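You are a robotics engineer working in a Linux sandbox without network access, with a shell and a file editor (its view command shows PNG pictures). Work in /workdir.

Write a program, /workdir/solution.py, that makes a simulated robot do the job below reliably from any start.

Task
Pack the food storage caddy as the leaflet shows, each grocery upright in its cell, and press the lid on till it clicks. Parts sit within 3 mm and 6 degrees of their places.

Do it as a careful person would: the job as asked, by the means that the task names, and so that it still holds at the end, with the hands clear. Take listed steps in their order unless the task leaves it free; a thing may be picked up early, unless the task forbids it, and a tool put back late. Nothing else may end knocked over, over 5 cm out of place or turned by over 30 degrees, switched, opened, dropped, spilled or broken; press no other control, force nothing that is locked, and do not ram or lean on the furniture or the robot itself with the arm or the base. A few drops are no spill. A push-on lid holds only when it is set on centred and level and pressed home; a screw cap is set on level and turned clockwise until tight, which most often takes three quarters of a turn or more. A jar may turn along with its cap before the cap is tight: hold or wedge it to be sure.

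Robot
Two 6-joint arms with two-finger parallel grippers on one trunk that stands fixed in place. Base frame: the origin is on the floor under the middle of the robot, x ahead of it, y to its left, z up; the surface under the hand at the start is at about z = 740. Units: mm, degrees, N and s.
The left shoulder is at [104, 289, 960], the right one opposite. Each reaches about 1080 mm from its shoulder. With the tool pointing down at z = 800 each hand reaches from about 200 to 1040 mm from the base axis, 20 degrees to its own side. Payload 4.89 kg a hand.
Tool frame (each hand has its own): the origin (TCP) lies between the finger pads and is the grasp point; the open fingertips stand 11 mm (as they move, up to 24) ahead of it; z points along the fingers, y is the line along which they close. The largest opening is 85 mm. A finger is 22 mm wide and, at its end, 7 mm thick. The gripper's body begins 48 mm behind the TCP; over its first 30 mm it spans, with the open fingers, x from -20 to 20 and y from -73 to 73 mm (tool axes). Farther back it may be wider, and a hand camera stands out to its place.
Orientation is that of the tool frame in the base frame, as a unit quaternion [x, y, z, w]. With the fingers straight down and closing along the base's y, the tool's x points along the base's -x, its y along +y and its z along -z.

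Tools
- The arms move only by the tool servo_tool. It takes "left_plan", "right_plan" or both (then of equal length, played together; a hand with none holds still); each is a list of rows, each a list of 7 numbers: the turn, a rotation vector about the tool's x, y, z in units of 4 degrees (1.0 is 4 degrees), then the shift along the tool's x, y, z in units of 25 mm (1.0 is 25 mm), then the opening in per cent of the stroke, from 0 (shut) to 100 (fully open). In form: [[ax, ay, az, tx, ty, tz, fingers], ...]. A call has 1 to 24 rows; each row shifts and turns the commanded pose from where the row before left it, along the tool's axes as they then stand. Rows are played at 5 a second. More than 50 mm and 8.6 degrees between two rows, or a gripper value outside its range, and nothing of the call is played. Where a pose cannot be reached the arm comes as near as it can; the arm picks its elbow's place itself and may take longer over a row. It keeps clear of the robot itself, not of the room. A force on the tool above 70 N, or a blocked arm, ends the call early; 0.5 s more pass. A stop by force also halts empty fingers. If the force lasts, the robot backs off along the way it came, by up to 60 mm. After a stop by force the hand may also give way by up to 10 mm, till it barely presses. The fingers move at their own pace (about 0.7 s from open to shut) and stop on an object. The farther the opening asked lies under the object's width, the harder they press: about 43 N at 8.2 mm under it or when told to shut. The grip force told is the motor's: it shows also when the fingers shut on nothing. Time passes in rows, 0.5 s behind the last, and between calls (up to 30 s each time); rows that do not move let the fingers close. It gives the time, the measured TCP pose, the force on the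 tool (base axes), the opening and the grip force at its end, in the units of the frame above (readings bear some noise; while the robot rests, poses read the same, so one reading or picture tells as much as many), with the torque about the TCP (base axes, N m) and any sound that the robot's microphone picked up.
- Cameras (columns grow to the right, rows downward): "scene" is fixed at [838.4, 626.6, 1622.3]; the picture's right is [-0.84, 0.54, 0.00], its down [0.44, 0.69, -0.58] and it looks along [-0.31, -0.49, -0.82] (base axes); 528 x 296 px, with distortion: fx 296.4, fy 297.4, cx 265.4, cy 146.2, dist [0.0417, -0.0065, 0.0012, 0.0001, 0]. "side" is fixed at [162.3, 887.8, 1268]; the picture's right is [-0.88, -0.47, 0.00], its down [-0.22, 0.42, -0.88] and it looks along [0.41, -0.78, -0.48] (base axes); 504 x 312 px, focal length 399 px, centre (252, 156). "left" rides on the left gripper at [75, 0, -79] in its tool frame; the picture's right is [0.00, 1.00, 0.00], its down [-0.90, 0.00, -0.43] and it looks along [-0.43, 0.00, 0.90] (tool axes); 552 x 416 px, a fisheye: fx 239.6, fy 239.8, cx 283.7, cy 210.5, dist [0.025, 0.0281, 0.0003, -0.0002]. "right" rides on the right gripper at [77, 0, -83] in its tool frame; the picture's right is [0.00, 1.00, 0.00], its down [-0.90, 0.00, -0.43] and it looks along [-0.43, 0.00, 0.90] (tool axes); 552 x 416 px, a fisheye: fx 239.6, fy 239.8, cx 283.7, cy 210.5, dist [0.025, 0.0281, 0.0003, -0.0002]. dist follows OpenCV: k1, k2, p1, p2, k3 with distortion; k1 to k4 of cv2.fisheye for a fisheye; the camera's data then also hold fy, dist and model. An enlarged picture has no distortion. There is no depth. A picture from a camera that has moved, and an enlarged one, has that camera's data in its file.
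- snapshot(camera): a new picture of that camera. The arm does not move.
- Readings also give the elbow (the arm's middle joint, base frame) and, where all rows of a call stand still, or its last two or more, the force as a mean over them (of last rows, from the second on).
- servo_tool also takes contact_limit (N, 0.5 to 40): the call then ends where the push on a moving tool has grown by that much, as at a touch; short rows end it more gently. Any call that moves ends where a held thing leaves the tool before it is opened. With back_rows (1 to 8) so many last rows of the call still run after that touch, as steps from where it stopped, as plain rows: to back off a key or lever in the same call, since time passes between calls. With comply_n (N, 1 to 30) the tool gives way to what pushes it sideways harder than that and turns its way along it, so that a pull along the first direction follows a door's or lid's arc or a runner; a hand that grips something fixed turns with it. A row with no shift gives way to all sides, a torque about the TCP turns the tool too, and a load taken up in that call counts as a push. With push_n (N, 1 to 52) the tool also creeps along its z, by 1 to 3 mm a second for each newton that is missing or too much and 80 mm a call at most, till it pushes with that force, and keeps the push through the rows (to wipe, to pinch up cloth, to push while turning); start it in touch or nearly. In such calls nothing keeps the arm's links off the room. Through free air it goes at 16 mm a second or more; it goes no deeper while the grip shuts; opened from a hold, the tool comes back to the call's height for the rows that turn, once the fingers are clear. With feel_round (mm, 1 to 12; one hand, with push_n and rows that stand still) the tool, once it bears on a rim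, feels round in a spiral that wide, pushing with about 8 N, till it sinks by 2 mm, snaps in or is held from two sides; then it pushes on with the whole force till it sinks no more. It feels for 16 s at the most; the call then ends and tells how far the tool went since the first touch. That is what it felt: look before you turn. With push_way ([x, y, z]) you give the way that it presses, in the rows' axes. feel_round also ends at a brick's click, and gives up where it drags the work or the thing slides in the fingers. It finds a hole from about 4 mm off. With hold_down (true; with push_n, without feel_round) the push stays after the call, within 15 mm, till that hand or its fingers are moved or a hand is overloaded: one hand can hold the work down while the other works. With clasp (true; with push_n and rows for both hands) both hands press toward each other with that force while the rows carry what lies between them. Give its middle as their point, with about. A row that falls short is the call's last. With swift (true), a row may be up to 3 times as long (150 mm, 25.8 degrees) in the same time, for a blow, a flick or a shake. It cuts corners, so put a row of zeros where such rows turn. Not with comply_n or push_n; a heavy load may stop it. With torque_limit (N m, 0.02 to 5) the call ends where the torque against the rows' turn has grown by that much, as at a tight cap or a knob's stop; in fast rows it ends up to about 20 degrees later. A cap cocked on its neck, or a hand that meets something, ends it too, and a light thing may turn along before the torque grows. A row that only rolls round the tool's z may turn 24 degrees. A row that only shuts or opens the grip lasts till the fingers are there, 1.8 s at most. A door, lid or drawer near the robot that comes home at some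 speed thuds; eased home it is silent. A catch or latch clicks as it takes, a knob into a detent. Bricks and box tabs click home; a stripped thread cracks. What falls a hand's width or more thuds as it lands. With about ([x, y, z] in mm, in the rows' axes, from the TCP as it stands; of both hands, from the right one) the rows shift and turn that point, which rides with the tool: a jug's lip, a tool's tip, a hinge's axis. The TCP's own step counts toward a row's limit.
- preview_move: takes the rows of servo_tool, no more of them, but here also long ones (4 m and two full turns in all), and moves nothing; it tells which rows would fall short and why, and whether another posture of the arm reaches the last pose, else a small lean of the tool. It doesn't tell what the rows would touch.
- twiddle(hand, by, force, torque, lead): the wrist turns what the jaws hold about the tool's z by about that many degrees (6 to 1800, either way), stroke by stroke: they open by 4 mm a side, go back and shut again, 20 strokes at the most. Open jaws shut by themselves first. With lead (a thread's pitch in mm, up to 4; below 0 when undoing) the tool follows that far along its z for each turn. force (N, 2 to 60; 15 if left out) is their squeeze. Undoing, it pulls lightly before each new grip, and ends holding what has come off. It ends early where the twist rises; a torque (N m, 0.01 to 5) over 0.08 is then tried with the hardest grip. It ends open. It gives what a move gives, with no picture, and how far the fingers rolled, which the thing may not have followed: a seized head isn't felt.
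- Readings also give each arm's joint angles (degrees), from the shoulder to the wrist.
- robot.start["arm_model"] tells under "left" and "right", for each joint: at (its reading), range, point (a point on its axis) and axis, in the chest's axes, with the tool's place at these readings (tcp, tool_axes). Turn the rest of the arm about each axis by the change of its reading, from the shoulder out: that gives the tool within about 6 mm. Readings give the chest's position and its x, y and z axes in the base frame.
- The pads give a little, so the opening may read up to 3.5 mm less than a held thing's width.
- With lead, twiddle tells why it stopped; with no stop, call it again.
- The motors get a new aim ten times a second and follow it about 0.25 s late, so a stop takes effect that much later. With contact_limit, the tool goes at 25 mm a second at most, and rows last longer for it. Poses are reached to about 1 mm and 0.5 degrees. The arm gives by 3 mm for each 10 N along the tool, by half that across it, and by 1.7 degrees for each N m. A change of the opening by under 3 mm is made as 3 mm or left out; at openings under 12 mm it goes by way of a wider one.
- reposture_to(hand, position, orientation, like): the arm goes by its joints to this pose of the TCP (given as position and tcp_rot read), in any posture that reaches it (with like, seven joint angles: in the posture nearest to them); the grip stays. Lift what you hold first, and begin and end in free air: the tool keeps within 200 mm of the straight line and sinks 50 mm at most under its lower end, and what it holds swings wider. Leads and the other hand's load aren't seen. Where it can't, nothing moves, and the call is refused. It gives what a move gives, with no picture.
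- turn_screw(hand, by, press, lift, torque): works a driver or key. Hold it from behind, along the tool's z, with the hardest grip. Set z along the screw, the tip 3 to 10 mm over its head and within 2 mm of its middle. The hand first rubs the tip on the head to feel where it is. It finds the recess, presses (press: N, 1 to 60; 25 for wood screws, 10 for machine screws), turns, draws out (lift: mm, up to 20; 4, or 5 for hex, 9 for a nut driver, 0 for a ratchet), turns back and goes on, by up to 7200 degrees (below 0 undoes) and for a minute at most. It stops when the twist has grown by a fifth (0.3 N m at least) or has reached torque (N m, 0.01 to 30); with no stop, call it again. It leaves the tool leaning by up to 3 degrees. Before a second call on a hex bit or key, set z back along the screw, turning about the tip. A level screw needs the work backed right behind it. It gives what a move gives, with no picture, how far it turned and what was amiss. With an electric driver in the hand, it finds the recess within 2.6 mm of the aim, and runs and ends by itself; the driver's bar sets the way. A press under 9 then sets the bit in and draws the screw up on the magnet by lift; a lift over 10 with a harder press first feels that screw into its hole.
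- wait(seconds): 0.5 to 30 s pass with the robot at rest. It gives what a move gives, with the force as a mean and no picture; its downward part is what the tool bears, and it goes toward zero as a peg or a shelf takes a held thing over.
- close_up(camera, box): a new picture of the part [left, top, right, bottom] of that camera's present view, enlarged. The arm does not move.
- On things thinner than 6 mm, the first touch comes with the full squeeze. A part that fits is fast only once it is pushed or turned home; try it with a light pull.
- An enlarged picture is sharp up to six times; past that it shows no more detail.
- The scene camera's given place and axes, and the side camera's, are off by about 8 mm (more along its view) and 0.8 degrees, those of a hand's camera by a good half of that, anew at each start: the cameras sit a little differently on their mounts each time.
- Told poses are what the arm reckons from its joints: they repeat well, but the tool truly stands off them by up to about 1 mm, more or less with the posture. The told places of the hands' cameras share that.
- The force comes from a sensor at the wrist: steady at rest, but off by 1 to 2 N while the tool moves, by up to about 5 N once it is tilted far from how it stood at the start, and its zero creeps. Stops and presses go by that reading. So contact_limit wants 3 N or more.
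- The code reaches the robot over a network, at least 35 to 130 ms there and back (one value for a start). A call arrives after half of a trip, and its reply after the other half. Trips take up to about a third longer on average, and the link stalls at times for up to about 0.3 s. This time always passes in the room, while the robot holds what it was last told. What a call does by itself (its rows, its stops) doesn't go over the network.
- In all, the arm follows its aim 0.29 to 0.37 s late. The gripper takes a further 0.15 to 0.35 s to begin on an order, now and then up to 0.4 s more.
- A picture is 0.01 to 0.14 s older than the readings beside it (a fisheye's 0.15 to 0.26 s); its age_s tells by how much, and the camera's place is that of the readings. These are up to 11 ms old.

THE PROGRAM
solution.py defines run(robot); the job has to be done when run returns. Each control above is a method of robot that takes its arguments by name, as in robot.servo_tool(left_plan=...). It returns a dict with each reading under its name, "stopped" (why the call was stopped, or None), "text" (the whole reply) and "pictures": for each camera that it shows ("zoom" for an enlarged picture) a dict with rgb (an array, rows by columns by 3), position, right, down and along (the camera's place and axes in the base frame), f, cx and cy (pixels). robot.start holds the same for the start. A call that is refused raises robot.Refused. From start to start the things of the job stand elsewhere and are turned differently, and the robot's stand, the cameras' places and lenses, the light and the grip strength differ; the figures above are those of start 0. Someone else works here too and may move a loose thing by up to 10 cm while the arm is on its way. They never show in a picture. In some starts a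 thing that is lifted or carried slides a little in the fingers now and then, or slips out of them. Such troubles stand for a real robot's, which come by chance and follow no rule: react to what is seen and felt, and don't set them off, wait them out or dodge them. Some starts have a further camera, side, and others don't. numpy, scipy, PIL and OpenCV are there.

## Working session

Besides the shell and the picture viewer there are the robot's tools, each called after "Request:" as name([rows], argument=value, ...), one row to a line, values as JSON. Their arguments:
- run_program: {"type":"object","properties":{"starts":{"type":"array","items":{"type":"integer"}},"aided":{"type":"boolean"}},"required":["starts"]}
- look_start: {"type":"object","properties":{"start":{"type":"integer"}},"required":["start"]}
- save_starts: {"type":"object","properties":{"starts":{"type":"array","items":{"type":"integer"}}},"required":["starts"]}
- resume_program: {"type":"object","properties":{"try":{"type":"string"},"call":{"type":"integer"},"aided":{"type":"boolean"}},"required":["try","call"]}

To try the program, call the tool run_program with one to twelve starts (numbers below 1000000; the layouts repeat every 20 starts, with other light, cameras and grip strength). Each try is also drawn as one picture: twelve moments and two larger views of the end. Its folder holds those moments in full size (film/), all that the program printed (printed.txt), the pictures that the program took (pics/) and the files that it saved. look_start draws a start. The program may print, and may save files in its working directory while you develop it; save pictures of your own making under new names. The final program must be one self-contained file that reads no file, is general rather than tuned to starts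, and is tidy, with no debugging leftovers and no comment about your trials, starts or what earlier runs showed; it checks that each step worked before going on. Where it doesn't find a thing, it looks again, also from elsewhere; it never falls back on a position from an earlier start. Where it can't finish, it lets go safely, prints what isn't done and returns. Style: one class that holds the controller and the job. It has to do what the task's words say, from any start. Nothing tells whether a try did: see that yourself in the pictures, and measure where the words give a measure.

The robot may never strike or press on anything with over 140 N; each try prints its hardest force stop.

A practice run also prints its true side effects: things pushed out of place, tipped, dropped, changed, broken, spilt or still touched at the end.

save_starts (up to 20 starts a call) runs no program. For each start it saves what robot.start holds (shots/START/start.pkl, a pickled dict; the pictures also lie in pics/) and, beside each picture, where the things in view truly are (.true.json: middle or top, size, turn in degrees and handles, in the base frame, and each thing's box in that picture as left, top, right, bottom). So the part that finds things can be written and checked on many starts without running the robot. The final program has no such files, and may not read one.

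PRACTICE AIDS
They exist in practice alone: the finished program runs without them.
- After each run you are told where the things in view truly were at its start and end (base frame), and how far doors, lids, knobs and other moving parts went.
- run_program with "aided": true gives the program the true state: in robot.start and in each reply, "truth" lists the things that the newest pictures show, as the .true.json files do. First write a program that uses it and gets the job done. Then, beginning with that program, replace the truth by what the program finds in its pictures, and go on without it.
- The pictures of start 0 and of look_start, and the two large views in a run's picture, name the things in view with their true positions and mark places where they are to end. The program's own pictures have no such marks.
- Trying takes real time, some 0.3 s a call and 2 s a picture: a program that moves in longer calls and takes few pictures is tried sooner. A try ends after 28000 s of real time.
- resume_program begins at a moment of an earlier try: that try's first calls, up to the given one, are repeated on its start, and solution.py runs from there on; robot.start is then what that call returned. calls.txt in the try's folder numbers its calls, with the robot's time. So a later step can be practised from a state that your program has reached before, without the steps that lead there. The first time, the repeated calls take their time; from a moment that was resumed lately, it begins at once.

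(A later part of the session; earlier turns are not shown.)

View /workdir/v/pre_lid94.png

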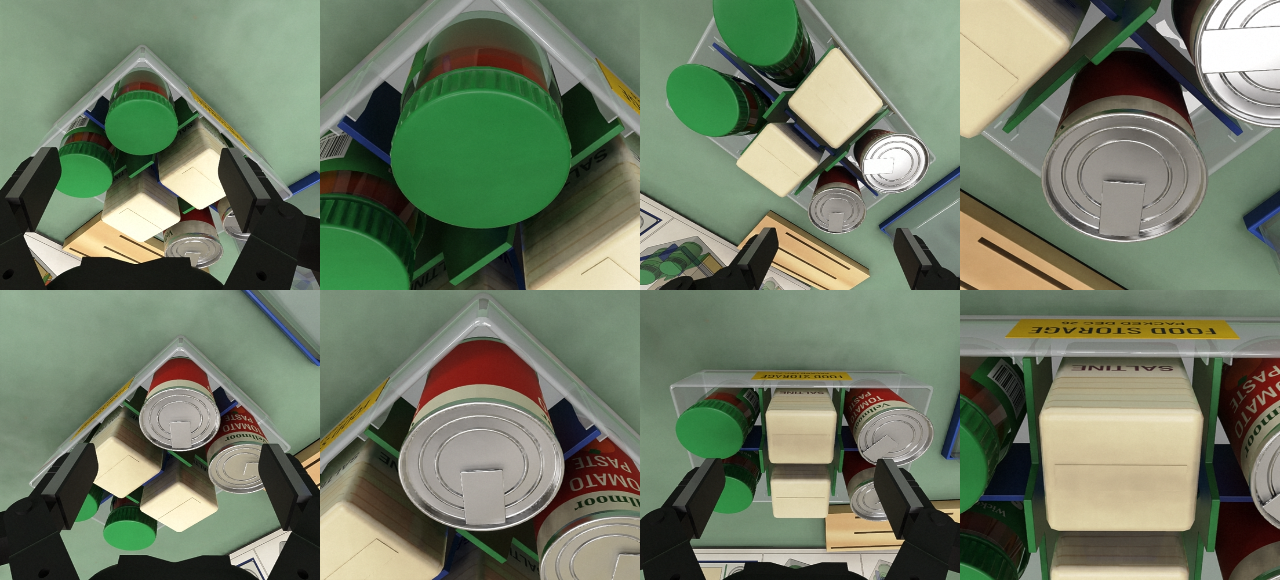

